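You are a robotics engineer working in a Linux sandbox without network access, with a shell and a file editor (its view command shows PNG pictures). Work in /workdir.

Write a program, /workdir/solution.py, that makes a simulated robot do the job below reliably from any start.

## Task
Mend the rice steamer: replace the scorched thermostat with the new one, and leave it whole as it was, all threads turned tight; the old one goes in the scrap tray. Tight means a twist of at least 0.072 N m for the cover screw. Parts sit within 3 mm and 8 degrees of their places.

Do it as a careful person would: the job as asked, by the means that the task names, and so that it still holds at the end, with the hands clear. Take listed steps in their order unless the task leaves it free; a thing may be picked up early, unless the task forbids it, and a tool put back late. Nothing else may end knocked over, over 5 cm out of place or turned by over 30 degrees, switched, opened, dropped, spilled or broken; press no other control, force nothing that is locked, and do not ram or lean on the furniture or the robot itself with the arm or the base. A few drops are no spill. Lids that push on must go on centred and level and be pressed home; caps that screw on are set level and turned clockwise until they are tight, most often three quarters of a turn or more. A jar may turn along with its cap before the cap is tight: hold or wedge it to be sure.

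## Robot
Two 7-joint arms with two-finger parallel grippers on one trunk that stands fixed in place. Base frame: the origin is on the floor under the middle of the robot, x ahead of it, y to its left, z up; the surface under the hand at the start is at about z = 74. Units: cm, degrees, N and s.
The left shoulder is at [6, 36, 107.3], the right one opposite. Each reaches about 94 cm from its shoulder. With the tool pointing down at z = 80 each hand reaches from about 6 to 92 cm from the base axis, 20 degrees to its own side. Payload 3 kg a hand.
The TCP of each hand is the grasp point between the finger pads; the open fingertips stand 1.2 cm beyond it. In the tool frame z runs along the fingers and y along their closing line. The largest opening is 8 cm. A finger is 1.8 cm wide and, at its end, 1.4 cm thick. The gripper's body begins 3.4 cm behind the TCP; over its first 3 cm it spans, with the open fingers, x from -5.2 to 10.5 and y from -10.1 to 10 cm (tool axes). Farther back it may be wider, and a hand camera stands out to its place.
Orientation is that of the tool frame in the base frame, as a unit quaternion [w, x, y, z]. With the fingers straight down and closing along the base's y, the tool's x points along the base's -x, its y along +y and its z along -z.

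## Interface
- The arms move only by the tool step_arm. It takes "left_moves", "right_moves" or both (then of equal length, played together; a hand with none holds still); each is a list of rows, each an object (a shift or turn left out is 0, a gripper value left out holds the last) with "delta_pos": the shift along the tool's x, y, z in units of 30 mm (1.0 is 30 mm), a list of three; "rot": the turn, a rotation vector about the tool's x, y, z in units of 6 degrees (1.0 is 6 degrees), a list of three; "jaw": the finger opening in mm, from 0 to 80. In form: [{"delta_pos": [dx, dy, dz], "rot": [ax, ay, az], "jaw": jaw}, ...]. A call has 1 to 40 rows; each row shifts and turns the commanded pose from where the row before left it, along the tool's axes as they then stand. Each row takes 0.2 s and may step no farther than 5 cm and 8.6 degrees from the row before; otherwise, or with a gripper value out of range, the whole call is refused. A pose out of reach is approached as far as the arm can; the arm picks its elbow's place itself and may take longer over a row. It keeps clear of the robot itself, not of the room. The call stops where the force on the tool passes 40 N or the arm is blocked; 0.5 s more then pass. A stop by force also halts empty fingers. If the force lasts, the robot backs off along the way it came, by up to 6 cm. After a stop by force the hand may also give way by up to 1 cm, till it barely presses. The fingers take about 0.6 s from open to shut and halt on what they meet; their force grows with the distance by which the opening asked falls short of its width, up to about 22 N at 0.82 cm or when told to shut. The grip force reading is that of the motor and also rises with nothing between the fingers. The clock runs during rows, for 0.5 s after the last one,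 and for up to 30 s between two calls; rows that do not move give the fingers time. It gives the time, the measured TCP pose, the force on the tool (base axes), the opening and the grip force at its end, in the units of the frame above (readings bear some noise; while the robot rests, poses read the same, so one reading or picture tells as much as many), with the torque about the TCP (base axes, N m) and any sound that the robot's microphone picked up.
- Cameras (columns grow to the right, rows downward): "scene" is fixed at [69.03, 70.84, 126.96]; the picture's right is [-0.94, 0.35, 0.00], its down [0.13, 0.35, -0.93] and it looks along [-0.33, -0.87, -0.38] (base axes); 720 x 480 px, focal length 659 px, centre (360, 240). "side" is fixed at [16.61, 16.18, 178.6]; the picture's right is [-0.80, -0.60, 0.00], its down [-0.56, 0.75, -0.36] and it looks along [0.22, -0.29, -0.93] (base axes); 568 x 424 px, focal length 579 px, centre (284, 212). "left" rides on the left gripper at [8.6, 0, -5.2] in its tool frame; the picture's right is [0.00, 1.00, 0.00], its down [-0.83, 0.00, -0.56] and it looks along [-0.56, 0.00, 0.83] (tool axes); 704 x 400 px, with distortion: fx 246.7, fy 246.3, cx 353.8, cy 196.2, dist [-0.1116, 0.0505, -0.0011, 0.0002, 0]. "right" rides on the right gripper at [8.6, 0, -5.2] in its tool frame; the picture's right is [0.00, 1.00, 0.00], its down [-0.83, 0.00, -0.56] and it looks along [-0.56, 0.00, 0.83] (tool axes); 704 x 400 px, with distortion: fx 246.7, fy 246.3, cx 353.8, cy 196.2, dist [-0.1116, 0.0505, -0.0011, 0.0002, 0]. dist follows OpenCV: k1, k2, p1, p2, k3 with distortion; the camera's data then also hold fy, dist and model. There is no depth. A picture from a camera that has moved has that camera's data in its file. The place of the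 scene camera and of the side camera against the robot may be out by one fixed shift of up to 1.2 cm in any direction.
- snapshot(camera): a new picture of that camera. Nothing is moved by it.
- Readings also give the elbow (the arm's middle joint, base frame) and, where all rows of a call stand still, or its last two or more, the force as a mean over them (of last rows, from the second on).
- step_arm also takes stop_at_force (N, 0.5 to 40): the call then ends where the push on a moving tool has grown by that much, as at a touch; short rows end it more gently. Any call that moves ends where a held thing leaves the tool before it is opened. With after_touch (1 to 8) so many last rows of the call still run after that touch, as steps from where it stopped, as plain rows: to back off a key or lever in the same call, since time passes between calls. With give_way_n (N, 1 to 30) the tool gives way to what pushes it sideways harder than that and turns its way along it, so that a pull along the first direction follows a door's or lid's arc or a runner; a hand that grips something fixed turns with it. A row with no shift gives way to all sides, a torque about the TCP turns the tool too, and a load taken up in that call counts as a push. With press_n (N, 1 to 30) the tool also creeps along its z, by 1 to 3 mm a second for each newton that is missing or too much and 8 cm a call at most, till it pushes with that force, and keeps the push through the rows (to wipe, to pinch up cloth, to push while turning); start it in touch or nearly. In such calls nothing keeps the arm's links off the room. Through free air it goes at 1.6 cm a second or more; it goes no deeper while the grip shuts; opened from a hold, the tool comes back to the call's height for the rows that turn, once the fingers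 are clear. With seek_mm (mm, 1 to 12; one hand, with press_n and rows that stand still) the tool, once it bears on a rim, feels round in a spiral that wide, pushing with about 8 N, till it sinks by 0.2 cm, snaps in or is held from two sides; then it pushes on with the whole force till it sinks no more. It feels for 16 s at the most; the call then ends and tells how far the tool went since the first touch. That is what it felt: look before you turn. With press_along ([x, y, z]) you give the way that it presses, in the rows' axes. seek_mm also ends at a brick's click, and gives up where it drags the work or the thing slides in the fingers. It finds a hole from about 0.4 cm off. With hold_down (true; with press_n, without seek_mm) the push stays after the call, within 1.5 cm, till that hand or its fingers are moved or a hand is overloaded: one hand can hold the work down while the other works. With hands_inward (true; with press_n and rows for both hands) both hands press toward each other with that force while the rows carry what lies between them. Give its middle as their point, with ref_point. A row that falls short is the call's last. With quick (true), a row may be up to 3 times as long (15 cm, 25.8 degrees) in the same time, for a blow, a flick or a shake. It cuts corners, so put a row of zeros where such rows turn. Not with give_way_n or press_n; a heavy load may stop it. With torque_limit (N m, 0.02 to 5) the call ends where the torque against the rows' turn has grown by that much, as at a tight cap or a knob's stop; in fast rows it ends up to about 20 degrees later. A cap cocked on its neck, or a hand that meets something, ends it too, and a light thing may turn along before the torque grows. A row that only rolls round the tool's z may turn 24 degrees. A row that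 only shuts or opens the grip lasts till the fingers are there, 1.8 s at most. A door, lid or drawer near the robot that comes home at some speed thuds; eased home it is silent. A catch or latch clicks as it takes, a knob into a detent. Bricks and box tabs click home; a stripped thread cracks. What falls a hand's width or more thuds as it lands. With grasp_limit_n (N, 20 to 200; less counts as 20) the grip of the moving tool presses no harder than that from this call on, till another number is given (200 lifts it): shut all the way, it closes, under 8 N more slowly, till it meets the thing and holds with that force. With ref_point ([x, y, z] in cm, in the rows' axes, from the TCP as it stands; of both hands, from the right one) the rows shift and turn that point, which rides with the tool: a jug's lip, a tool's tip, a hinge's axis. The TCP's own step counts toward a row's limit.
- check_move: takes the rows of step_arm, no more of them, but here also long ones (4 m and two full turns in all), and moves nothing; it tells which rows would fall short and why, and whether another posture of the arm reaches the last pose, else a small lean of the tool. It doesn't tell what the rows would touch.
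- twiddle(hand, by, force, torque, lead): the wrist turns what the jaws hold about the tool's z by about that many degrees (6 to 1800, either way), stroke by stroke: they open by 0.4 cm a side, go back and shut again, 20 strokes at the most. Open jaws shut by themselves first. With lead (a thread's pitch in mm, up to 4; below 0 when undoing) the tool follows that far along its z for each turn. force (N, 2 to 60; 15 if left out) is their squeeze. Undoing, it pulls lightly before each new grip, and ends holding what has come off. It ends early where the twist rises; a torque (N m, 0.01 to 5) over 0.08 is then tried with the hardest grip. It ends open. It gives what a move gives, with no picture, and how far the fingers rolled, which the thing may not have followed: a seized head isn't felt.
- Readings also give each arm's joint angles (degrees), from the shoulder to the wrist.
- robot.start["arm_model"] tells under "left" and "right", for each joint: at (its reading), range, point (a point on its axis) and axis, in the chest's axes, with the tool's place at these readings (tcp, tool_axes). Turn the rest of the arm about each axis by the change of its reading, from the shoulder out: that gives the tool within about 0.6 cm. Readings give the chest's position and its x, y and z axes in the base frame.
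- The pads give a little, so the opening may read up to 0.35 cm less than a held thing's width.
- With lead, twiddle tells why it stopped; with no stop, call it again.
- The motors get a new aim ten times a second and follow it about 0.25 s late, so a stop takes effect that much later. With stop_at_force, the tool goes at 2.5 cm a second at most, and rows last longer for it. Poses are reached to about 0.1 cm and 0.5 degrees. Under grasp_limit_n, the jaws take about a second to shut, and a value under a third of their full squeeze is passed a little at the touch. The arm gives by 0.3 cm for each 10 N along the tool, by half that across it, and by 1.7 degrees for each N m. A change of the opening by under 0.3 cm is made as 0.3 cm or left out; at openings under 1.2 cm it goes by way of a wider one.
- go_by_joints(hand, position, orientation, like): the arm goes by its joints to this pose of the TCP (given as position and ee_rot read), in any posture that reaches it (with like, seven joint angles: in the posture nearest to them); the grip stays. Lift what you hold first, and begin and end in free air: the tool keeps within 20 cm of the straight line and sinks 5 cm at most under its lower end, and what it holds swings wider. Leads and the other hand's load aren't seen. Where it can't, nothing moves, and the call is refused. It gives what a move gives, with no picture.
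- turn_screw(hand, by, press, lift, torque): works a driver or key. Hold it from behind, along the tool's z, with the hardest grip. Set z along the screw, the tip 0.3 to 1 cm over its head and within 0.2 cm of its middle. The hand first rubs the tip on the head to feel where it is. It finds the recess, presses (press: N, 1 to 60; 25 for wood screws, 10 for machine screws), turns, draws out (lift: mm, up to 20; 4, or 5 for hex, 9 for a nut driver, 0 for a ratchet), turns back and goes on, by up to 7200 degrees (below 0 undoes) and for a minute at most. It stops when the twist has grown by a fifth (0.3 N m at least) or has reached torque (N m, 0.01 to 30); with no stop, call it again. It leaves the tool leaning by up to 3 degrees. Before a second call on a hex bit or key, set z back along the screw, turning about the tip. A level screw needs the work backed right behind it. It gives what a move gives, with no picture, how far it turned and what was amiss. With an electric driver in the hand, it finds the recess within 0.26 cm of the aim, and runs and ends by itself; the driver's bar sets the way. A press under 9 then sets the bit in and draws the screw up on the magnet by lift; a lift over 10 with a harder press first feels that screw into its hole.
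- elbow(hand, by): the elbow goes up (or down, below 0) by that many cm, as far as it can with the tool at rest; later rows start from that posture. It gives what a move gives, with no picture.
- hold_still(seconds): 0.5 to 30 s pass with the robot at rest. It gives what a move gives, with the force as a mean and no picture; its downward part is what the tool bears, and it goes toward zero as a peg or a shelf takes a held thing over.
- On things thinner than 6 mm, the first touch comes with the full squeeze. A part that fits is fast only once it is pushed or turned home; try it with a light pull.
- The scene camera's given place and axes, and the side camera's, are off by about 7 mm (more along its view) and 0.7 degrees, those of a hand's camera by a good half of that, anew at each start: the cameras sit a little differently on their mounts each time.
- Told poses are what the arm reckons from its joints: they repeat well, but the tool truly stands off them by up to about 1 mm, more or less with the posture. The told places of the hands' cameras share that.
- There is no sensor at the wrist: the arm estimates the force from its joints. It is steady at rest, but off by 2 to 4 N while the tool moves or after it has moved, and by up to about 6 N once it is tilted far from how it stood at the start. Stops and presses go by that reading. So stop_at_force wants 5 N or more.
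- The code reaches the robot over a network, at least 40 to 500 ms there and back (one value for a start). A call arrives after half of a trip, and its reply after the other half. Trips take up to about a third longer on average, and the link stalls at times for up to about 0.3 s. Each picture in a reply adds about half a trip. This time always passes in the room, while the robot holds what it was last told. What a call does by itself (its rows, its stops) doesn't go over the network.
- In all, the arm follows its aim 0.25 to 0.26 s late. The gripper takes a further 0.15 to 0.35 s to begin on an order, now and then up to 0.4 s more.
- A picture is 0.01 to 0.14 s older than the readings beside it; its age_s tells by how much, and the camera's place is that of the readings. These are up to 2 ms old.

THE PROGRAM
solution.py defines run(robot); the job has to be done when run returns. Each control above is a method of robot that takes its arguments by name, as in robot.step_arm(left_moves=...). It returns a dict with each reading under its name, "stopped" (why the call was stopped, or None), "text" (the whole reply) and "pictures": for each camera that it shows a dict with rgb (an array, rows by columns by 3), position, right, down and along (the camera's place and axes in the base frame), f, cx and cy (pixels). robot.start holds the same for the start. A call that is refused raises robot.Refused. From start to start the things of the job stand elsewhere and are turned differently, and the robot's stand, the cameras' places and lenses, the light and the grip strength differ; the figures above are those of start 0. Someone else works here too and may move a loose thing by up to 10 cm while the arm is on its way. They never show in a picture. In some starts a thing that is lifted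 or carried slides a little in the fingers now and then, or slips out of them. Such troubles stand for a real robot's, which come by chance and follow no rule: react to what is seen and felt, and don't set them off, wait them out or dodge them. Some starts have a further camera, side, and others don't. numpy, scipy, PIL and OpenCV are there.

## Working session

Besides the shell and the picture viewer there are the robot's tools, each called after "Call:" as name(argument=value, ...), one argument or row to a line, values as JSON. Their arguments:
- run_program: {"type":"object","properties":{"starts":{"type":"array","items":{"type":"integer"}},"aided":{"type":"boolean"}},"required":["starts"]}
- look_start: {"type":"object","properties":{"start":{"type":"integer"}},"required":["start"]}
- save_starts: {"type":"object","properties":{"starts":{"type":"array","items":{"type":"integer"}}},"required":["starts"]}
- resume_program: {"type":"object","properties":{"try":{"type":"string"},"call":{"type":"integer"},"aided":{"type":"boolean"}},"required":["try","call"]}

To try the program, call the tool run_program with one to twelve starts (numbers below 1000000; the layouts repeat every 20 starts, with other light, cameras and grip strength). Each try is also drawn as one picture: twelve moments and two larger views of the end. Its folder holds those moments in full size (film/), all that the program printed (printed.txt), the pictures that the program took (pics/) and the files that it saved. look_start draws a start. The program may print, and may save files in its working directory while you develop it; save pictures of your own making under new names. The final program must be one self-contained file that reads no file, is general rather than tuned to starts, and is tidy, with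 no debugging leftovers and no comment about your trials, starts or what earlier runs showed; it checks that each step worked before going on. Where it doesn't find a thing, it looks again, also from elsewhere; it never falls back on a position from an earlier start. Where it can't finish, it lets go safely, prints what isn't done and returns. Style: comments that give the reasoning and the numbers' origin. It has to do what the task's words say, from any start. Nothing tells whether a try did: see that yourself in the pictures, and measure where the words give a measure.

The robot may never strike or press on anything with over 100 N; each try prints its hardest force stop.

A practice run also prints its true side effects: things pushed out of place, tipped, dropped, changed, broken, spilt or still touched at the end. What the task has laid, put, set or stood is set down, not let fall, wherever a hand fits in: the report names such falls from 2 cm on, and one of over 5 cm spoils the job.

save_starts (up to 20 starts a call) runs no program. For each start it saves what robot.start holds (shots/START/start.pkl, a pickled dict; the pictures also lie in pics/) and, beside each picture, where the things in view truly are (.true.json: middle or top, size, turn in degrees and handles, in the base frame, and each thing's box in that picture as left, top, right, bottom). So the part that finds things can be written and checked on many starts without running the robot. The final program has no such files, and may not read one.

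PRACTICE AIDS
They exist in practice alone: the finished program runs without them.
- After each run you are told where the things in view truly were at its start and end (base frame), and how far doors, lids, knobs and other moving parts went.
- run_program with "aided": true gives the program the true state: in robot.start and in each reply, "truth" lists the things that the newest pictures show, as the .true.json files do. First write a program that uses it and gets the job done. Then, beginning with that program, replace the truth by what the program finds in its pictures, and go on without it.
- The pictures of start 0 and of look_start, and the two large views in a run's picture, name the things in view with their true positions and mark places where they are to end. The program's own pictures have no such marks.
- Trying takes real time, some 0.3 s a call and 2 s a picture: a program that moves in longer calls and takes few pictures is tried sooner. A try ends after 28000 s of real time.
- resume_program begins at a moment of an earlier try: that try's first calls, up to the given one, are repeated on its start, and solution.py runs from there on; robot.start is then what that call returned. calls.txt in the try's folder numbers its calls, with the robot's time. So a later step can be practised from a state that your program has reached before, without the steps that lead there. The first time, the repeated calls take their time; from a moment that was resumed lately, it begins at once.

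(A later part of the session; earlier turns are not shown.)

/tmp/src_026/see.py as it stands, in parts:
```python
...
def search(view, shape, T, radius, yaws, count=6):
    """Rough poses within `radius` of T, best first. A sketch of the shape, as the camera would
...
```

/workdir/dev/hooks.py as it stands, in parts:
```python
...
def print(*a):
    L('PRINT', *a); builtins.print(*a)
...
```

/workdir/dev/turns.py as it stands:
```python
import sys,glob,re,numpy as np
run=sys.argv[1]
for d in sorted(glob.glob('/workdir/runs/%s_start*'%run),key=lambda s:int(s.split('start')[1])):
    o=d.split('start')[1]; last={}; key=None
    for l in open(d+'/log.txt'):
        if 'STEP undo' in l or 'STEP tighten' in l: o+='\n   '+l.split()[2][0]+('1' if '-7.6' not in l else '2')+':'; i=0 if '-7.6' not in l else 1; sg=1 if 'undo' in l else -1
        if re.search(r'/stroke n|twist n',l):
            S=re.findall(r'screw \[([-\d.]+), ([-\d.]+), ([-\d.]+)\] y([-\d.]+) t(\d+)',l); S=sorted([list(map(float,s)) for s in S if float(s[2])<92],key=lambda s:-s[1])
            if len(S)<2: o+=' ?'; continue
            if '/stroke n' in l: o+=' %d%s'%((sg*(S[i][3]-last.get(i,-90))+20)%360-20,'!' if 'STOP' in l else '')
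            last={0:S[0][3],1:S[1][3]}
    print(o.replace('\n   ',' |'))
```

```bash
cd /workdir && python3 dev/turns.py 029; python3 dev/brief.py 029 d | cut -c1-280
```

```text
100
104 |u1: ? 243 ? 271 ? 270 ? 270 ? 274 ? 270 ? 268 ? 272 ? 270 |u2: ? 229 ? 273 ? 269 ? 271 ? 271 ? 269 ? 269 ? 269 ? 274 |u1: ? 273 ? 270 ? 270 |u2: ? 277 ? 269 ? 271 |t1: ? 242 ? 270 ? 269 ? 181 ? 183 ? 267 ? 270 ? 270 ? 78! ? ? ? |t2: ? 241 ? 211 ? 267 ? 268 ? 270 ? 269 ? 270 ? 239! ? ? ?
105 |u1: ? 238 ? 187 ? 268 ? 269 ? 268 ? 269 ? 270 ? 271 ? 273 |u2: ? 222 ? 271 ? 270 ? 272 ? 269 ? 269 ? 270 ? 270 ? 274 |t1: ? 240 ? 179 ? ? ? ? ? ? ? ? ? ? ? ? ? ? ? ? ? ? ? ? |t2: ? 240 ? 210 ? 267 ? 269 ? 270 ? 270 ? 270 ? 241! ? ? ?
107 |u1: ? 244 ? 274 ? 270 ? 269 ? 270 ? 270 ? 270 ? 270 ? 270 |u2: ? 230 ? 271 ? 269 ? 270 ? 270 ? 271 ? 269 ? 272 ? 272 |t1: ? 241 ? 266 ? 269 ? 183 ? 270 ? 269 ? 270 ? 265! ? ? ? |t2: ? 239 ? 211 ? 267 ? 271 ? 269 ? 269 ? 269 ? 207! ? ? ?
110
111 |u1: ? 225 ? 272 ? 270 ? 272 ? 271 ? 181 ? 267 ? 269 ? 275 |u2: ? 213 ? 270 ? 272 ? 271 ? 270 ? 183 ? 269 ? 269 ? 273 |t1: ? 241 ? 269 ? 268 ? 271 ? 269 ? 270 ? 269 ? 181! ? ? ? |t2: ? 241 ? 211 ? 266 ? 272 ? 268 ? 269 ? 269 ? 248! ? ? ?
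114 |u1: ? 235 ? 271 ? 271 ? 271 ? 271 ? 269 ? 270 ? 271 ? 273 |u2: ? 225 ? 270 ? 270 ? 270 ? 270 ? 184 ? 179 ? 269 ? 270 |t1: ? 239 ? 267 ? 270 ? 270 ? 270 ? 270 ? 270 ? 174! ? ? ? |t2: ? 236 ? 210 ? 266 ? 270 ? 268 ? 270 ? 270 ? 243! ? ? ?
115 |u1: ? 231 ? 271 ? 270 ? 270 ? 270 ? 270 ? 270 ? 271 ? 273 |u2: ? ? ? ? ? ? ? ? ? ? ? ? ? ? ? ? ? ? |t1: ? 239 ? 268 ? 270 ? 270 ? 270 ? 271 ? 270 ? ? ? ? ? ? ? ? ? ? |t2: ? ? ? 90 ? 267 ? 182 ? 269 ? 268 ? 270 ? 268 ? 58! ? ? ?
116 |u1: ? 237 ? 272 ? 274 ? 269 ? 271 ? 268 ? 270 ? 271 ? 269 |u2: ? 223 ? 271 ? 273 ? 270 ? 269 ? 271 ? 269 ? 271 ? 269 |t1: ? 238 ? 271 ? 269 ? 270 ? 270 ? 270 ? 270 ? 166! ? ? ? |t2: ? 236 ? 210 ? 267 ? 269 ? 270 ? 270 ? 270 ? 250! ? ? ?
117 |u1: ? 236 ? 271 ? 271 ? 271 ? 270 ? 270 ? 94 ? 269 ? 182 |u2: ? 222 ? 271 ? 270 ? 270 ? 269 ? 271 ? 270 ? 270 ? 273 |t1: ? 239 ? 179 ? 180 ? 268 ? 270 ? 269 ? 271 ? 269 ? 69! ? ? ? |t2: ? 237 ? 211 ? 180 ? 179 ? 270 ? 269 ? 270 ? 270 ? 164! ? ? ?
118 |u1: ? 238 ? 274 ? 270 ? 270 ? 269 ? 268 ? 273 ? 270 ? 327! |u2: ? 217 ? 275 ? 270 ? 268 ? 269 ? 270 ? 270 ? 87! ? 271 |t1: ? 208 ? 269 ? 121! ? 269 ? 271 ? 269 ? 270 ? 265 ? 14! ? ? ? |t2: ? 224 ? 123 ? 267 ? 269 ? 270 ? 270 ? 269 ? 270 ? 40! ? ? ?
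119 |u1: ? 246 ? 271 ? 272 ? 270 ? 270 ? 271 ? 269 ? 270 ? 271 |u2: ? 225 ? 271 ? 26! ? 272 ? 269 ? 270 ? 269 ? 270 ? 269 |t1: ? 246 ? 270 ? 270 ? 270 ? 270 ? 269 ? 270 ? 179! ? ? ? |t2: ? 269 ? 268 ? 268 ? 270 ? 270 ? 271 ? 269 ? 152! ? ? ?
== 029_start100 ['  198 END elbow 4.31']
      91 PRINT Trying again: the views of the cover do not agree.
     126 PRINT Trying again: the views of the cover do not agree.
     160 PRINT Trying again: the views of the cover do not agree.
     194 PRINT Stopped: the views of the cover do not agree. Not done: gauge the right camera; find the tool and the parts; undo the first screw; undo the second screw; lay 
  q cover 0.94 f_calibr 0.43 cover re 0.86
  d 
  tipx max 0.00 touches 0 tight 0 elbow y r 42 l 38
== 029_start104 [' 1371 END elbow -0.7']
     690 PRINT Trying again: the cover does not come free.
  MOVED   824   SPOT new thermostat [64.59 -0.19  0.  ] y0.0 l0.0 moved 8.12 [0.02, 0.02, 0.01, 0.01, 0.03, 1.0, 0.02,
  q cover 0.69 f_calibr 0.90 cover re 1.00 screwdri 0.66 scrap tr 0.61 new ther 0.90 f_hand_o 0.72 f_gauge_ 0.83 f_set_ti 0.67 lever 0.74 steamer 0.80 old ther 0.60 f_seat 0.43 f_check_ 0.95
  d  | 13 20 23 x x 29 34 37 x 46 47 48 | x x 14 20 22 29 35 39 45 x x 48 48 | 54 54 54 | 52 54 52 | 49 45 37 32 26 19 x x 13 5 6 | 48 41 37 32 25 19 12 7
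  tipx max 0.16 touches 10 tight 14 elbow y r 36 l 40
== 029_start105 [' 1238 END elbow -0.41']
  q cover 0.93 f_calibr 0.89 cover re 0.95 screwdri 0.66 scrap tr 0.62 new ther 0.89 f_hand_o 0.71 f_gauge_ 0.72 f_set_ti 0.65 lever 0.73 steamer 0.81 old ther 0.70 f_seat 0.45 f_check_ 0.95
  d  | 13 x 18 25 31 35 42 47 52 51 | x x 11 17 25 29 36 40 48 51 51 | 48 x 44 36 31 25 23 16 10 5 | x 50 44 39 34 29 20 15 11
  tipx max 0.20 touches 8 tight 12 elbow y r 42 l 39
== 029_start107 [' 1336 END elbow -0.69']
  q cover 0.71 f_calibr 0.87 cover re 0.97 screwdri 0.68 scrap tr 0.74 new ther 0.87 f_hand_o 0.69 f_gauge_ 0.83 f_set_ti 0.65 lever 0.74 steamer 0.82 old ther 0.58 f_seat 0.47 f_check_ 0.93
  d  | x x 14 20 26 30 37 42 50 51 50 | 14 20 27 31 37 x x 43 49 52 52 | x x x x x 48 41 37 31 25 19 12 6 | 49 45 x x x 39 32 27 20 14 11
  tipx max 0.15 touches 9 tight 16 elbow y r 38 l 40
== 029_start110 ['  199 END elbow 4.2']
      93 PRINT Trying again: the views of the cover do not agree.
     127 PRINT Trying again: the views of the cover do not agree.
     161 PRINT Trying again: the views of the cover do not agree.
     195 PRINT Stopped: the views of the cover do not agree. Not done: gauge the right camera; find the tool and the parts; undo the first screw; undo the second screw; lay 
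  q cover 0.93 f_calibr 0.30 cover re 0.93
  d 
  tipx max 0.00 touches 0 tight 0 elbow y r 41 l 37
== 029_start111 [' 1351 END elbow -0.41']
     677 PRINT Trying again: the fingers did not close on the old thermostat.
     716     r pick/hover/travel n20 [ 42.89 -22.03  21.97] y69.0 F [-0.5 -0.4 -1. ] Tz 0.06 gap 4.77 J7 -17.6 E[ 11 -53 135] LEANT  on something, up to 22 N chest position 
     716 PRINT Trying again: the right hand was stopped on its way.
  q cover 0.94 f_calibr 0.91 cover re 0.94 screwdri 0.70 scrap tr 0.83 new ther 0.83 f_hand_o 0.74 f_gauge_ 0.79 f_set_ti 0.75 lever 0.67 steamer 0.57 old ther 0.66 f_seat 0.49 f_check_ 0.96
  d  | 14 18 29 30 36 x x x 41 46 51 50 | 14 21 27 32 36 x x x 42 46 50 50 | 48 41 33 29 23 15 9 5 | 47 43 39 31 25 18 13 9
  tipx max 0.19 touches 21 tight 15 elbow y r 53 l 38
== 029_start114 [' 1215 END elbow -0.99']
  q cover 0.91 f_calibr 0.88 cover re 0.97 screwdri 0.74 scrap tr 0.83 new ther 0.95 f_hand_o 0.70 f_gauge_ 0.81 f_set_ti 0.68 lever 0.70 steamer 0.82 old ther 0.58 f_seat 0.47 f_check_ 0.91
  d  | 13 19 25 31 37 44 49 53 53 | 14 20 24 31 38 39 43 50 x x 50 | x x x 48 39 35 30 22 19 9 9 | 47 44 38 x 32 25 22 16 10
  tipx max 0.13 touches 8 tight 20 elbow y r 39 l 39
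== 029_start115 [' 1315 END elbow -0.59']
  q cover 0.94 f_calibr 0.87 cover re 0.92 screwdri 0.69 scrap tr 0.75 new ther 0.82 f_hand_o 0.73 f_gauge_ 0.78 f_set_ti 0.69 lever 0.65 steamer 0.83 old ther 0.59 f_seat 0.50 f_check_ 0.87
  d  | 14 19 25 29 36 41 47 52 x x 50 | x x 14 22 26 30 38 43 49 x x 53 54 | 48 43 36 30 24 18 12 6 | 49 x 43 39 x 34 28 22 16 9 10
  tipx max 0.24 touches 8 tight 17 elbow y r 45 l 38
== 029_start116 [' 1211 END elbow -1.0']
  q cover 0.95 f_calibr 0.32 cover re 0.95 screwdri 0.70 scrap tr 0.71 new ther 0.97 f_hand_o 0.73 f_gauge_ 0.84 f_set_ti 0.73 lever 0.75 steamer 0.83 old ther 0.70 f_seat 0.47 f_check_ 0.96
  d  | 15 x x 21 27 x x 29 x x 37 x x x 44 49 53 49 | x x 14 x x x x x 21 25 30 37 43 x x x 50 52 50 | x x x 51 42 36 28 24 17 12 7 | x x x 48 44 39 33 26 19 15 10
  tipx max 0.20 touches 9 tight 14 elbow y r 42 l 38
== 029_start117 [' 1343 END elbow -0.61']
  q cover 0.95 f_calibr 0.34 cover re 0.99 screwdri 0.66 scrap tr 0.76 new ther 0.86 f_hand_o 0.73 f_gauge_ 0.74 f_set_ti 0.65 lever 0.81 steamer 0.84 old ther 0.68 f_seat 0.53 f_check_ 0.96
  d  | 15 x 18 22 29 35 42 x x x x 43 x x x x x x 50 51 | 14 20 25 33 39 44 49 x x x x 53 54 | x x x x 47 42 x x 38 34 28 21 15 7 5 | 52 49 x x 43 40 x x 32 30 23 16 12
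  tipx max 0.21 touches 8 tight 14 elbow y r 42 l 39
== 029_start118 [' 1463 END elbow -0.6']
      96 PRINT Trying again: the views of the cover do not agree.
     131 PRINT Trying again: the views of the cover do not agree.
  MOVED   168   SPOT screwdriver [41.95 -4.62  0.73] y-90.3 l7.0 moved 14.73 [0.17, 0.13, 0.19, 0.15, 0.17, 0.17, 0.12
  MOVED   168   SPOT scrap tray [ 48.03 -16.97   0.  ] y-90.3 l0.0 moved 8.86 [0.0, 0.0, 0.0, 0.0, 0.0, 0.0, 0.0, 1.0,
  MOVED   168   SPOT new thermostat [ 67.7  -12.04   0.  ] y0.0 l0.0 moved 12.73 [0.03, 0.0, 0.06, 0.05, 0.06, 0.99, 0
     748 PRINT Trying again: the fingers did not close on the old thermostat.
  q cover 0.87 f_calibr 0.42 cover re 0.94 screwdri 0.68 scrap tr 0.82 new ther 0.96 f_hand_o 0.72 f_gauge_ 0.81 f_set_ti 0.71 lever 0.72 steamer 0.83 old ther 0.62 f_seat 0.41 f_check_ 0.93
  d  | x x 13 x x 20 24 30 36 41 47 49 50 | x x 14 19 x x 24 30 36 43 48 x x 50 52 | x x x 44 41 x x x x x 40 30 25 20 12 6 7 | x x 48 x 48 41 34 29 22 17 9 10
  tipx max 0.28 touches 8 tight 41 elbow y r 42 l 39
== 029_start119 [' 1155 END elbow -0.19']
  q cover 0.94 f_calibr 0.31 cover re 0.90 screwdri 0.69 scrap tr 0.77 new ther 0.88 f_hand_o 0.74 f_gauge_ 0.84 f_set_ti 0.72 lever 0.71 steamer 0.79 old ther 0.62 f_seat 0.42 f_check_ 0.96
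  d  | 15 19 24 32 35 42 49 51 51 | 15 20 21 26 32 37 42 50 53 | 45 41 35 29 21 16 9 7 | 48 42 38 32 25 19 12 11
  tipx max 0.18 touches 9 tight 14 elbow y r 38 l 38
```

```bash
cd /workdir && sed -i "s#if re.search(r'/stroke n|twist n',l):#if re.search(r'/stroke n|twist n',l) and 'screw' in l:#" dev/turns.py && python3 - <<'E'
import glob,re,numpy as np
H=[]
for s in (116,117,107,118,111,114):
    o=''; last={}
    for l in open('runs/029_start%d/log.txt'%s):
        if 'STEP undo' in l or 'STEP tighten' in l: o+='\n  '+l.split()[2][0]+':'; i=0 if '-7.6' not in l else 1; sg=1 if 'undo' in l else -1
        if 'set_tip n3' in l and 'screw' in l: fz=float(re.search(r'F \[(.*?)\]',l)[1].split()[2])
        if 'ENTER' in l: r=float(l.split()[-1])-float(l.split()[-3]); o+=' %d%s'%(round(100*r),'' if fz>4 else '~')
        if re.search(r'/stroke n|twist n',l) and 'screw' in l:
            S=re.findall(r'screw \[([-\d.]+), ([-\d.]+), ([-\d.]+)\] y([-\d.]+) t(\d+)',l); S=sorted([list(map(float,x)) for x in S if float(x[2])<92],key=lambda x:-x[1])
            if len(S)<2: o+=' >?,'; continue
            if '/stroke n' in l: o+=' >%d,'%((sg*(S[i][3]-last.get(i,-90))+20)%360-20)
            last={0:S[0][3],1:S[1][3]}
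    print(s,o)
E
```

```text
116 
  u: 13 >237, 30 28 -1 >272, 13 >274, 29 28 0 >269, 28 28 2~ >271, 29 31 30 16 >268, -2~ >270, 1~ >271, 9 >269,
  u: 33 31 11 >223, 30 28 29 30 31 -1 >271, -2 >273, -2 >270, 1~ >269, 15 >271, 21~ 25 25 17 >269, -1~ >271, -2~ >269,
  t: 32 31 32 17 >238, -1 >271, 18~ >269, -1 >270, 2 >270, -1 >270, 11 >270, -2 >166,
  t: 31 32 32 12 >236, 1 >210, 1 >267, 10 >269, -2 >270, 1 >270, 6~ >270, -1 >250,
117 
  u: 11 >236, 29 -1 >271, 14~ >271, 2 >271, 8~ >270, 0 >270, 22~ 26~ 29~ 27~ 18~ >94, 28~ 22~ 29 30 30 31 16~ >269, 15 >182,
  u: 18~ >222, 13 >271, 3 >270, 2 >270, 13~ >269, 1~ >271, 18 >270, 24~ 31 35 34 4~ >270, 16~ >273,
  t: 31~ 27~ 32 30~ 11 >239, 17~ >179, 23~ 32 19~ >180, 1 >268, 10 >270, 7~ >269, 13~ >271, 12 >269, 1 >69,
  t: 14 >237, 13~ >211, 26~ 25~ 17~ >180, 12~ >179, 27~ 27~ -4~ >270, -1 >269, -8~ >270, -3 >270, 14~ >164,
107 
  u: 31 31 18~ >244, 2 >274, -1 >270, 0 >269, 0 >270, -2 >270, -2~ >270, -2~ >270, 1~ >270,
  u: 10 >230, 16 >271, 16 >269, 16 >270, 16 >270, 24 31 1 >271, 13 >269, 12 >272, 1~ >272,
  t: 25~ 31~ 30~ 29~ 22~ 13~ >241, 18~ >266, 12~ >269, 20~ >183, 1~ >270, -1 >269, 0 >270, 19~ >265,
  t: 19~ >239, 0~ >211, 22~ 24~ 32~ 14~ >267, -2~ >271, 17~ >269, 2 >269, -2 >269, 0 >207,
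118 
  u: 30 28 9 >238, 31 29 13 >274, -2 >270, 0 >270, 2~ >269, 15 >268, 13 >273, 1 >270, 16 >327,
  u: 32 33 15 >217, 0 >275, 26 31 -1 >270, 14 >268, 17 >269, 14~ >270, 16 >270, 21 30 1~ >87, 15 >271,
  t: 32 31 31 17 >208, 4~ >269, 26 31 30 30 31 1~ >121, 6~ >269, 1 >271, -2 >269, -2 >270, 0 >265, -1 >14,
  t: 31 31 19 >224, 31 13 >123, -2~ >267, -2 >269, 0 >270, -2 >270, 0 >269, -3 >270, 1 >40,
111 
  u: 9 >225, 1~ >272, 2 >270, -3 >272, 14~ >271, 25~ 23~ 32 19~ >181, 1~ >267, 13~ >269, 0~ >275,
  u: 12~ >213, 0 >270, -2~ >272, 0 >271, -1 >270, 22~ 30~ 25~ 15~ >183, -2~ >269, 15~ >269, 1 >273,
  t: 12~ >241, 1~ >269, 0~ >268, 4 >271, 1 >269, 8~ >270, 10~ >269, 2 >181,
  t: 12 >241, 2 >211, 3~ >266, -1 >272, 3 >268, 3 >269, 3 >269, 1~ >248,
114 
  u: 10 >235, 11 >271, -2 >271, -1 >271, 0 >271, -1 >269, 12~ >270, 0 >271, -1~ >273,
  u: 11 >225, 11 >270, 9 >270, 12 >270, 8 >270, 14 >184, 17 >179, 15 >269, 21~ 29 13~ >270,
  t: 27~ 22 33 10 >239, 0~ >267, 2~ >270, 16~ >270, 10 >270, 2~ >270, 0 >270, 2 >174,
  t: 11~ >236, 13~ >210, 1 >266, 31 14 >270, 3 >268, 1 >270, 8 >270, -1 >243,
```

```bash
cd /workdir && awk '$1>=476 && $1<=530' runs/029_start104/log.txt | grep -v LOOK | cut -c1-200 | grep -A14 "STEP take_off"; echo; awk '$1>=660 && $1<=730' runs/029_start111/log.txt | grep -v LOOK | cut -c1-220; awk '$1>=735 && $1<=748' runs/029_start118/log.txt | grep -v LOOK | cut -c1-220
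```

```text
  480 STEP take_off_cover [] floors 75.28 75.22
  485     r make_way/park/travel n19 [ 49.72 -35.93  28.12] y89.8 F [-0.1  0.2 -1.8] Tz -0.01 gap 2.55 J7 -93.9 E[  5 -33 140]    
  486     l take_off_cover/pick/jaws n2 [49.95 44.01 28.05] y-0.8 F [-0.1  0.5 -0.9] Tz 0.07 gap 5.59 J7 -9.2 E[  6  37 140]    
  490     l pick/hover/travel n13 [57.95 13.45 21.81] y0.7 F [-0.6  0.6 -1. ] Tz 0.08 gap 5.59 J7 26.1 E[ 19  32 137]    
  490   SPOT cover [57.9  13.41 14.92] y0.3 l0.2 moved 0.02 [0.95] 0.1s bottom [57.8, 13.4, 90.7] y-90.0 t0
  492     l lift/grasp/move n3 [57.91 13.4  18.84] y0.2 F [0.2 1.1 1.8] Tz 0.07 gap 5.59 J7 26.2 E[ 20  31 136]    
  494     l lift/grasp/move n8 [57.9  13.39 16.32] y0.2 F [0.2 0.  1. ] Tz 0.14 gap 5.59 J7 26.8 E[ 21  31 136]    
  496     l grasp/close/jaws n2 [57.91 13.4  16.33] y0.2 F [0.3 0.1 1.2] Tz 0.15 gap 3.99 J7 26.8 E[ 21  31 136]    
  497     l grasp/close/jaws n2 [57.91 13.42 16.24] y0.2 F [0.2 0.1 2.2] Tz 0.13 gap 3.95 J7 26.8 E[ 22  31 136]    
  498     l lift/grasp/close n1 [57.91 13.42 16.24] y0.2 F [-0.3  0.9  4.2] Tz 0.15 gap 3.95 J7 26.8 E[ 22  31 136]    
  500     l take_off_cover/pick/lift n5 [57.87 13.41 16.96] y0.2 F [ 0.5  1.5 -2.8] Tz 0.06 gap 3.95 J7 26.6 E[ 21  31 136]  bottom [57.8, 13.5, 91.4] y-90.0 t0  
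  502     l pick/lift/move n5 [57.9 13.4 16.3] y0.2 F [0.6 1.3 1. ] Tz 0.16 gap 3.95 J7 26.8 E[ 21  31 136]  bottom [57.8, 13.5, 90.8] y-90.0 t0  
  503     l lift/release/jaws n2 [57.9  13.4  16.31] y0.2 F [0.5 1.3 2.1] Tz 0.16 gap 5.62 J7 26.8 E[ 21  31 136]    
  504     l lift/release/move n5 [57.92 13.34 21.8 ] y0.2 F [-0.4  0.5 -0.2] Tz 0.05 gap 5.62 J7 25.7 E[ 19  31 137]    
  504 STEP undo [array([0. , 7.6, 0. ]), 12] floors 75.28 75.22

  661     r pick/hover/travel n16 [53.1   3.45 17.78] y-0.5 F [-0.1  0.8  1.6] Tz 0.19 gap 4.83 J7 15.5 E[ 12 -13 130]    
  661   SPOT old thermostat [52.83  3.56 10.  ] y0.1 l0.0 moved 0.13 [0.68, 0.68, 0.17, 0.04, 0.17, 0.12, 0.06] 0.1s scorch [52.9, 3.5, 87.1] y-90.0 t0
  664     r lift/grasp/move n3 [52.85  3.5  14.76] y0.1 F [-1.7  0.   1.2] Tz 0.21 gap 4.83 J7 14.1 E[ 12 -12 129]    
  666     r grasp/settle/move n3 [52.79  3.63 14.66] y0.1 F [-0.2 -1.2  1.9] Tz 0.08 gap 4.83 J7 14.5 E[ 12 -12 129]    
  668     r lift/grasp/move n7 [52.89  3.52 12.26] y0.2 F [ 0.2 -0.8  3.2] Tz 0.28 gap 4.83 J7 12.7 E[ 13 -12 128]    
  669     r grasp/settle/move n3 [52.79  3.55 12.15] y0.2 F [ 0.6 -0.8  2.1] Tz 0.24 gap 4.83 J7 12.7 E[ 13 -11 128]    
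  671     r grasp/close/jaws n2 [52.79  3.56 12.15] y0.2 F [ 0.5 -0.6  2. ] Tz 0.26 gap 4.77 J7 12.7 E[ 13 -11 128]    
  672     r grasp/close/jaws n2 [52.79  3.56 12.15] y0.2 F [ 0.5 -0.6  2. ] Tz 0.24 gap 4.77 J7 12.7 E[ 13 -11 128]    
  673     r lift/grasp/close n1 [52.79  3.56 12.15] y0.2 F [ 0.5 -0.6  1.8] Tz 0.23 gap 4.77 J7 12.7 E[ 13 -11 128]    
  675     r lift/grasp/jaws n2 [52.79  3.55 12.15] y0.2 F [ 0.6 -0.6  1.9] Tz 0.24 gap 4.8 J7 12.7 E[ 13 -11 128]    
  677     r lift/grasp/move n5 [53.05  3.55 17.78] y-0.3 F [-0.2 -1.   0.3] Tz -0.03 gap 4.77 J7 15.7 E[ 12 -13 130]    
  677 PRINT Trying again: the fingers did not close on the old thermostat.
  678     r scrap_old/pick/jaws n2 [53.05  3.54 17.77] y-0.3 F [-0.2 -1.   0.4] Tz -0.03 gap 4.77 J7 15.7 E[ 12 -13 130]    
  680     r pick/hover/travel n5 [52.87  3.56 17.8 ] y-0.3 F [-0.3 -0.3  1.5] Tz -0.01 gap 4.77 J7 15.7 E[ 12 -13 130]    
  680   SPOT old thermostat [52.85  3.57 10.  ] y0.1 l0.0 moved 0.02 [0.68, 0.68, 0.14, 0.15, 0.06, 0.14, 0.1] 0.2s scorch [52.9, 3.5, 87.1] y-90.0 t0
  683     r lift/grasp/move n3 [52.83  3.56 14.67] y0.1 F [-1.2  1.2  2.6] Tz 0.22 gap 4.77 J7 14.3 E[ 12 -12 129]    
  686     r lift/grasp/move n7 [52.81  3.49 12.29] y0.1 F [-0.2 -2.1  3.2] Tz 0.25 gap 4.77 J7 12.9 E[ 13 -12 128]    
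  687     r grasp/settle/move n3 [52.83  3.55 12.3 ] y-0.0 F [-1.4 -2.6  5.7] Tz 0.16 gap 4.8 J7 12.9 E[ 13 -12 128]    
  689     r grasp/close/jaws n2 [52.84  3.58 12.31] y-0.1 F [-2.  -1.5  6. ] Tz 0.09 gap 3.81 J7 12.9 E[ 13 -12 128]    
  690     r grasp/close/jaws n2 [52.85  3.57 12.31] y-0.1 F [-2.2 -2.3  5.9] Tz 0.12 gap 3.69 J7 13.0 E[ 13 -12 128]    
  691     r lift/grasp/close n1 [52.85  3.57 12.31] y-0.1 F [-2.1 -2.3  5.9] Tz 0.12 gap 3.69 J7 13.0 E[ 13 -12 128]    
  693     r scrap_old/pick/lift n5 [52.86  3.64 12.94] y-0.1 F [ 0.1  0.2 -1.9] Tz -0.09 gap 3.69 J7 13.2 E[ 13 -12 128]  scorch [52.9, 3.5, 87.8] y-90.0 t0  
  695     r pick/lift/move n5 [52.88  3.57 15.25] y-0.1 F [ 1.4 -1.5 -1.2] Tz -0.06 gap 3.69 J7 14.3 E[ 12 -12 129]  scorch [52.9, 3.5, 90.1] y-90.0 t0  
  699     r scrap_old/hover/travel n15 [ 42.71 -22.     8.31] y-0.1 F [0.9 0.3 0.6] Tz 0.11 gap 3.69 J7 2.3 E[ 14 -27 138]  scorch [42.7, -22.0, 83.1] y-83.0 t1  
  699   SPOT scrap tray [ 43.01 -21.91   0.  ] y-90.4 l0.0 moved 0.30 [0.83, 0.13, 0.16, 0.14, 0.15, 0.3, 0.39] 0.3s scrap  [42.8, -22.0, 76.6] y-90.0 t0
  702     r scrap_old/set_down/travel n5 [ 43.04 -21.9    5.16] y-0.1 F [-0.1  0.5  1.4] Tz 0.13 gap 3.69 J7 -9.7 E[ 16 -23 136]  scorch [43.0, -21.9, 79.9] y-83.0 t1  
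  706     r scrap_old/set_down/touch n22 [ 43.04 -21.92   2.77] y-0.1 F [ 0.3 -0.9  2.9] Tz 0.1 gap 3.69 J7 -16.7 E[ 17 -21 134]  scorch [43.0, -22.0, 77.6] y-83.0 t0 STOP in row 1 the force on the tool changed by as muc
  707     r scrap_old/set_down/touch n10 [ 43.04 -21.91   2.77] y-0.1 F [ 0.1 -0.5  2.2] Tz 0.04 gap 3.69 J7 -16.8 E[ 17 -21 134]  scorch [43.0, -21.9, 77.5] y-83.0 t0 STOP in row 2 the force on the tool changed by as mu
  709     r set_down/release/jaws n2 [ 43.04 -21.91   2.77] y-0.1 F [ 0.1 -0.2  1.6] Tz 0.05 gap 4.77 J7 -16.8 E[ 17 -21 134]    
  710     r set_down/release/move n5 [ 42.99 -21.92   8.26] y-0.1 F [ 0.3  0.2 -0.9] Tz -0.01 gap 4.77 J7 0.0 E[ 14 -26 137]    
  710   SPOT old thermostat [ 43.03 -21.91   0.4 ] y-0.1 l0.0 moved 0.01 [0.66, 0.63, 0.19, 0.04, 0.12, 0.05, 0.23] 0.1s scorch [43.0, -21.9, 77.5] y-83.0 t0
  710 STEP put_in ['new thermostat'] floors 75.27 75.25
  712     r put_in/pick/jaws n2 [ 43.   -21.91   8.26] y-0.1 F [ 0.4  0.3 -0.8] Tz -0.01 gap 4.77 J7 0.0 E[ 14 -26 137]    
  716     r pick/hover/travel n20 [ 42.89 -22.03  21.97] y69.0 F [-0.5 -0.4 -1. ] Tz 0.06 gap 4.77 J7 -17.6 E[ 11 -53 135] LEANT  on something, up to 22 N chest position  STOP in row 1 the arm was blocked (forearm on som
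  716 PRINT Trying again: the right hand was stopped on its way.
  719     r put_in/pick/jaws n2 [ 42.89 -22.02  21.98] y69.1 F [-0.1 -0.1  1.3] Tz 0.21 gap 4.77 J7 -37.2 E[  6 -42 139]    
  723     r pick/hover/travel n13 [ 58.56 -13.14   7.63] y90.0 F [-0.4 -0.7  1.4] Tz 0.06 gap 4.77 J7 -88.4 E[ 22 -19 130]    
  723   SPOT new thermostat [ 58.72 -13.06   0.  ] y0.0 l0.0 moved 0.18 [0.83, 0.82, 0.45, 0.1, 0.11, 0.11, 0.09] 0.1s new th [58.7, -13.2, 77.1] y16.0 t0
  726     r lift/grasp/move n3 [ 58.76 -13.11   4.67] y90.0 F [ 0.3 -0.8  1.9] Tz 0.23 gap 4.77 J7 -90.5 E[ 23 -17 129]    
  727     r grasp/settle/move n3 [ 58.68 -13.09   4.67] y90.0 F [-0.6  0.   0.4] Tz 0.14 gap 4.77 J7 -91.2 E[ 22 -17 128]    
  730     r lift/grasp/move n7 [ 58.74 -12.97   2.3 ] y90.0 F [-0.4 -1.4  1.5] Tz 0.2 gap 4.77 J7 -94.4 E[ 23 -16 126]    
  736     r lift/grasp/move n3 [58.04  8.39 14.75] y-0.0 F [-0.5  1.1  2.6] Tz 0.12 gap 4.8 J7 61.5 E[ 32 -29 125]    
  738     r grasp/settle/move n3 [58.02  8.41 14.72] y0.5 F [-0.5  0.1  2.5] Tz 0.1 gap 4.8 J7 60.7 E[ 32 -29 125]    
  740     r lift/grasp/move n8 [58.01  8.38 12.2 ] y-0.0 F [-0.6  0.1  2.4] Tz 0.05 gap 4.8 J7 62.2 E[ 33 -28 124]    
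  741     r grasp/settle/move n3 [58.05  8.4  12.2 ] y-0.0 F [-1.2 -2.5  2.7] Tz 0.05 gap 4.85 J7 62.2 E[ 33 -28 124]    
  743     r grasp/close/jaws n2 [57.95  8.43 12.17] y-0.0 F [-1.4 -1.8  3.1] Tz 0.01 gap 4.78 J7 62.2 E[ 33 -28 124]    
  744     r grasp/close/jaws n2 [57.95  8.43 12.17] y-0.0 F [-1.5 -1.8  3.1] Tz 0.02 gap 4.78 J7 62.2 E[ 33 -28 124]    
  745     r lift/grasp/close n1 [57.95  8.43 12.17] y-0.0 F [-0.3 -3.   3.1] Tz 0.03 gap 4.78 J7 62.3 E[ 33 -28 124]    
  747     r lift/grasp/jaws n2 [57.93  8.42 12.11] y0.1 F [-0.5 -1.8  2.3] Tz 0.13 gap 4.8 J7 62.3 E[ 33 -28 124]    
  748     r lift/grasp/move n5 [57.81  8.46 17.58] y0.2 F [-0.1  0.   1.2] Tz 0.0 gap 4.78 J7 60.9 E[ 31 -29 127]    
  748 PRINT Trying again: the fingers did not close on the old thermostat.
```

```bash
cd /workdir && ls && cat build.sh && cat src/head.py src/see.py
```

```text
build.sh
dev
pics
runs
shots
solution.py
src
start0
#!/bin/sh
cd /workdir && cat src/head.py src/see.py src/things.py src/arm.py src/job.py > solution.py
for f in "$@"; do cat dev/$f.py >> solution.py; done
python3 -m py_compile solution.py && rm -rf __pycache__ && wc -l solution.py
"""Mends the rice steamer: swaps its scorched thermostat for the new one.

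The steamer stands upside down on a wooden board. Under its screwed cover lie, from the top, a
switch lever, a spring and the thermostat. Everything is located with the two hand cameras, and
heights are confirmed by touch.

Poses are 4 x 4 matrices in the base frame (cm, degrees), but z counts from the top of the board.
"""
from collections import namedtuple

import cv2
import numpy as np
from numpy.linalg import inv, norm
from scipy.spatial.transform import Rotation


class Trouble(Exception):
    """The job cannot go on."""


class Mishap(Trouble):
    """A step went wrong in a way that starting it again may cure."""


# ---------------------------------------------------------------- geometry
UP = np.array([0.0, 0.0, 1.0])
DOWN = np.diag([-1.0, 1.0, -1.0])  # fingers straight down, closing along y


def turn(axis, degrees):
    return Rotation.from_euler(axis, degrees, degrees=True).as_matrix()


def rotvec(R):
    return Rotation.from_matrix(R).as_rotvec(degrees=True)


def rotmat(v):
    return Rotation.from_rotvec(v, degrees=True).as_matrix()


def wrap(degrees):
    return (degrees + 180.0) % 360.0 - 180.0


def heading(v):
    return np.degrees(np.arctan2(v[1], v[0]))


def at(p, z):
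    return np.array([p[0], p[1], z])


def down(yaw):
    return turn("z", yaw) @ DOWN


def pose(p=(0, 0, 0), R=np.eye(3)):
    return np.vstack([np.column_stack([R, p]), [0, 0, 0, 1]])


def nudge(d):
    return pose(d[:3], rotmat(d[3:]))


def raised(T, height):
    return pose(height * UP) @ T


def spins(T, step):
    """T turned about its own z in steps, all the way round."""
    return [T @ pose(R=turn("z", yaw)) for yaw in range(0, 360, step)]


def near(A, B, distance, angle):
    return norm(A[:3, 3] - B[:3, 3]) < distance and norm(rotvec(A[:3, :3].T @ B[:3, :3])) < angle


def carry(T, points):
    return np.asarray(points, float) @ T[:3, :3].T + T[:3, 3]


# ---------------------------------------------------------------- seeing
# A thing's shape is a list of convex pieces. Each piece is a cloud of points and a tint: the way in
# which its colour differs from what surrounds it. A pose is found by pulling the pieces'
# outlines onto edges of that tint. Tints are ratios of colours, so light and cast drop out.
DARK = np.array([-1.0, -1.0, -1.0]) / 3
YELLOW = np.array([0.0, 1.5, -1.5])
GREEN = np.array([-1.0, 1.0, 0.0])
LEAF = np.array([-1.0, 0.5, -0.5])  # green against grey, whether lit or in shade
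STREAK = np.zeros(3)  # a thin line, dark in some lights and glinting in others
UNSEEN = None  # a piece that only hides others

Piece = namedtuple("Piece", "cloud tint hides weight", defaults=(False, 1.0))


def drum(radius, heights, x=0.0, y=0.0, sides=48):
    a = np.arange(sides) * 2 * np.pi / sides
    rings = np.broadcast_arrays(np.atleast_1d(radius), np.atleast_1d(heights))
    return np.vstack([np.column_stack([x + r * np.cos(a), y + r * np.sin(a), np.full(sides, z)])
                      for r, z in zip(*rings)])


def block(xs, ys, zs):
    return np.array([[x, y, z] for x in xs for y in ys for z in zs], float)


def moved(shape, T):
    return [piece._replace(cloud=carry(T, piece.cloud)) for piece in shape]


class View:
    """A hand camera's picture. `seat` is the camera's told pose in the tool frame, and `mount`
    the shift and turn from there to its true one."""

    def __init__(self, picture, tool, seat, mount, gap):
        self.rgb = cv2.GaussianBlur(picture["rgb"].astype(np.float32), (0, 0), 0.7)
        self.tool, self.seat, self.mount = tool, seat, mount
        self.focal = np.array([picture["f"], picture.get("fy", picture["f"])])
        self.centre = np.array([picture["cx"], picture["cy"]])
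        self.lens = picture.get("dist", np.zeros(5))
        self.clear = np.zeros(self.rgb.shape[:2], np.uint8)
        self.clear[3:-3, 3:-3] = 1
        for part in self.own_hand(gap):
            self.blank(self.clear, carry(tool, part))

    @staticmethod
    def own_hand(gap):
        """The gripper's body, fingertips and finger links, with a millimetre or two to spare."""
        yield block((-3.2, 3.2), np.linspace(-10, 10, 9), (-3.9,))
        for side in (-1, 1):
            yield block((-1.05, 1.05), side * (gap / 2 + np.array([-0.05, 1.55])), (1.3, -1.3))
            yield np.vstack([block((-1.05, 1.05), side * (gap / 2 + np.array([0.4, 1.6])), (-0.6,)),
                             block((-1.5, 1.5), side * (gap / 2 + np.array([0.3, 3.8])), (-4.2,))])

    def camera(self, mount=None):
        mount = self.mount if mount is None else mount
        return self.tool @ pose(self.seat[:3, 3] + mount[:3], rotmat(mount[3:]) @ self.seat[:3, :3])

    def flat(self, points, mount=None):
        """Where the points would lie in a picture without distortion, at unit focal length."""
        local = carry(inv(self.camera(mount)), points)
        return local[..., :2] / np.maximum(local[..., 2:], 0.1)

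    def pixels(self, points, mount=None):
        x, y = np.moveaxis(np.clip(self.flat(points, mount), -5, 5), -1, 0)
        k1, k2, p1, p2, k3 = self.lens
        r2 = x * x + y * y
        swell = 1 + r2 * (k1 + r2 * (k2 + r2 * k3))
        bent = [x * swell + 2 * p1 * x * y + p2 * (r2 + 2 * x * x),
                y * swell + 2 * p2 * x * y + p1 * (r2 + 2 * y * y)]
        return self.centre + self.focal * np.stack(bent, -1)

    def blank(self, mask, cloud):
        cv2.fillConvexPoly(mask, cv2.convexHull(np.round(self.pixels(cloud)).astype(np.int32)), 0)

    def hide(self, shape, T):
        """Leaves out the part of the picture that a held thing fills."""
        for piece in shape:
            self.blank(self.clear, carry(T, piece.cloud))
        self.clear = cv2.erode(self.clear, np.ones((5, 5), np.uint8))

    @staticmethod
    def sample(image, uv, mode=cv2.INTER_LINEAR):
        uv = np.clip(uv, -9, 9999).astype(np.float32)
        return cv2.remap(image, uv[..., 0], uv[..., 1], mode)

    def from_above(self, middle, half, cell):
        """The level square round `middle` as a map (rows along y): colours, and where it is in view."""
        steps = np.arange(-half, half + cell / 2, cell)
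        grid = middle + np.stack([*np.meshgrid(steps, steps), np.zeros((len(steps),) * 2)], -1)
        uv = self.pixels(grid)
        return grid, self.sample(self.rgb, uv), self.sample(self.clear, uv, cv2.INTER_NEAREST) > 0

    def outline(self, piece, T):
        """Points, about 3 px apart, on the piece's outline in this picture, and its outward normals."""
        cloud = carry(T, piece.cloud)
        flat = self.flat(cloud).astype(np.float32)
        ring = cv2.convexHull(flat, returnPoints=False)[:, 0]
        ring = np.append(ring, ring[0]) if len(ring) > 2 else ring
        run = np.append(0, np.cumsum(norm(np.diff(flat[ring], axis=0), axis=1))) * self.focal[0]
        count = int(np.clip(run[-1] / 3, 8, 300))
        marks = (np.arange(count) + 0.5) * run[-1] / count
        points, ahead = (np.column_stack([np.interp(marks + lead, run, c) for c in piece.cloud[ring].T])
                         for lead in (0, 0.2))
        along = self.pixels(carry(T, ahead)) - self.pixels(carry(T, points)) + 1e-9
        return points, along[:, ::-1] * [1, -1] / norm(along, axis=1, keepdims=True)

    def edges(self, shape, T, reach):
        """For each outline point in view: the best edge within `reach` px along its normal."""
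        eye = self.camera()[:3, 3]
        far = [norm(carry(T, piece.cloud.mean(0)) - eye) for piece in shape]
        rows = []
        for piece, own in zip(shape, far):
            if piece.tint is UNSEEN:
                continue
            points, normals = self.outline(piece, T)
            mask = self.clear.copy()
            for other, distance in zip(shape, far):
                if other.hides and distance < own:
                    self.blank(mask, carry(T, other.cloud))
            seen = self.sample(mask, self.pixels(carry(T, points))[None], cv2.INTER_NEAREST)[0] > 0
            rows.append(np.column_stack([points, normals, np.tile([*piece.tint, piece.weight], (len(points), 1))])[seen])
        points, normals, tints, weights = np.split(np.vstack(rows), [3, 5, 8], axis=1)
        if not len(points):
            return points, normals, normals, weights[:, 0], weights[:, 0]
        uv = self.pixels(carry(T, points))
        steps = np.arange(-np.ceil(reach) - 3, np.ceil(reach) + 3.1, 0.5)
        across = uv[:, None] + steps[:, None] * normals[:, None]
        profile = sum(self.sample(self.rgb, across + k * normals[:, None, ::-1] * [1, -1]) for k in (-1, 0, 1)) / 3
        profile /= profile.mean(1, keepdims=True) + 10  # the 10 keeps grain in the dark from counting
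        fall = np.einsum("nkc,nc->nk", profile[:, 4:-6] - profile[:, 6:-4], tints)
        ridge = np.abs((profile[:, :-10] + profile[:, 10:]) / 2 - profile[:, 5:-5]).mean(2)
        answer = np.where(tints.any(1, keepdims=True), fall, ridge)
        steps, inner = steps[6:-6], answer[:, 1:-1]
        peaks = np.where((inner >= answer[:, :-2]) & (inner >= answer[:, 2:]), np.maximum(inner, 0), 0)
        best = np.argmax(peaks * np.exp(-(steps / reach) ** 2), axis=1)
        index = np.arange(len(best))
        before, top, after = (answer[index, best + k] for k in range(3))
        offset = steps[best] + np.clip(0.25 * (after - before) / (2 * top - before - after + 1e-9), -0.25, 0.25)
        # Grain makes edges of 0.02 or so; from 0.08 on an edge counts in full.
        trust = np.clip((peaks[index, best] - 0.02) / 0.06, 0, 1)
        return points, normals, uv + offset[:, None] * normals, trust, weights[:, 0]


def fit(views, shape, T, give, reach=8.0, mount_give=np.zeros(6)):
    """Refines the pose T. `give` is how far it may be off along and about its own axes (cm, degrees).
    Returns the pose, the share of the outline that lies on edges, and the camera mount."""
    give, mount = np.append(give, mount_give).astype(float), views[0].mount
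    free = give > 0
    x = np.zeros(free.sum())

    def state(x):
        d = np.zeros(12)
        d[free] = x * give[free]
        return T @ nudge(d[:6]), mount + d[6:]

    def misses(x):
        now, seat = state(x)
        return np.concatenate([np.sum((view.pixels(carry(now, points), seat) - uv) * normals, axis=1)
                               for view, (points, normals, uv, _, _) in zip(views, found)])

    for span in np.geomspace(reach, 2.0, 6):
        found = [view.edges(shape, state(x)[0], span) for view in views]
        trust, weight = (np.concatenate([f[k] for f in found]) for k in (3, 4))
        if len(trust) < 12:
            return T, 0.0, mount
        for _ in range(3):
            miss = misses(x)
            slope = np.column_stack([(misses(x + 0.01 * e) - miss) / 0.01 for e in np.eye(len(x))])
            pull = slope.T * trust * weight / (1 + (3 * miss / span) ** 2)
            x = x - np.linalg.solve(pull @ slope + np.eye(len(x)), pull @ miss + x)
        for view in views:
            view.mount = state(x)[1]
    now, mount = state(x)
    # What is hidden doesn't count against a pose, unless that is over half of the outline.
    whole = sum(len(view.outline(piece, now)[0]) * piece.weight
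                for view in views for piece in shape if piece.tint is not UNSEEN)
    return now, np.sum(weight * trust * (np.abs(misses(x)) < 1.2)) / max(weight.sum(), whole / 2), mount


def search(view, shape, T, radius, yaws, count=6):
    """Rough poses within `radius` of T, best first. A sketch of the shape, as the camera would
    see it at each yaw, is laid over a map of the picture's local contrasts."""
    cloud = np.vstack([piece.cloud for piece in shape]) @ T[:3, :3].T
    size = norm(cloud[:, :2], axis=1).max() + 2.5
    cell, level = max(0.12, size / 50), np.median(cloud[:, 2])
    n, m = int(size / cell), int(radius / cell)
    middle = T[:3, 3] + level * UP
    grid, colours, seen = view.from_above(middle, (n + m) * cell, cell)

    logs, known = np.log(colours + 10), seen[..., None].astype(np.float32)
    logs -= 0.7 * logs.mean(2, keepdims=True)  # shade changes brightness far more than hue
    around = cv2.GaussianBlur(np.dstack([logs * known, known]), (0, 0), 0.9 / cell)
    field = (logs - around[..., :3] / (around[..., 3:] + 1e-6)) * known
    sight = middle - view.camera()[:3, 3]
    scores = []
    for yaw in yaws:
        sketch = np.zeros((2 * n + 1, 2 * n + 1, 3), np.float32)
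        for piece in shape:
            if piece.tint is not UNSEEN:
                points = piece.cloud @ (turn("z", yaw) @ T[:3, :3]).T - level * UP
                shadow = (points - points[:, 2:] * sight / sight[2])[:, :2] / cell + n
                hull = cv2.convexHull(np.round(8 * shadow).astype(np.int32))
                sketch += cv2.fillConvexPoly(np.zeros_like(sketch), hull, piece.tint.tolist(), shift=3)
        near = cv2.GaussianBlur(np.abs(sketch).sum(2), (0, 0), 0.5 / cell)
        clutter = cv2.matchTemplate((field ** 2).sum(2), near / near.sum(), cv2.TM_CCORR)
        scores.append(cv2.matchTemplate(field, sketch, cv2.TM_CCORR) / np.sqrt(clutter + 0.003))
    scores, away = np.array(scores), grid[n:-n, n:-n] - middle
    scores[:, norm(away, axis=2) > radius] = -np.inf
    poses = []
    for _ in range(count):
        k, i, j = np.unravel_index(np.argmax(scores), scores.shape)
        poses.append(pose(T[:3, 3] + away[i, j], turn("z", yaws[k]) @ T[:3, :3]))
        alike = np.abs(wrap(np.array(yaws) - yaws[k])) < 25
        scores[alike[:, None, None] & (norm(away - away[i, j], axis=2) < 1.5)] = -np.inf
    return poses


def refit(view, shape, T, give, good=0.6):
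    """Like fit, but starts afresh from either side while the outline is poorly met."""
    give = np.array(give, float)
    best = fit([view], shape, T, give)
    for d in [s * g for g in np.diag(give)[give > 0] for s in (0.7, -0.7)]:
        if best[1] >= good:
            break
        best = max(best, fit([view], shape, T @ nudge(d), give), key=lambda result: result[1])
    return best[:2]
```

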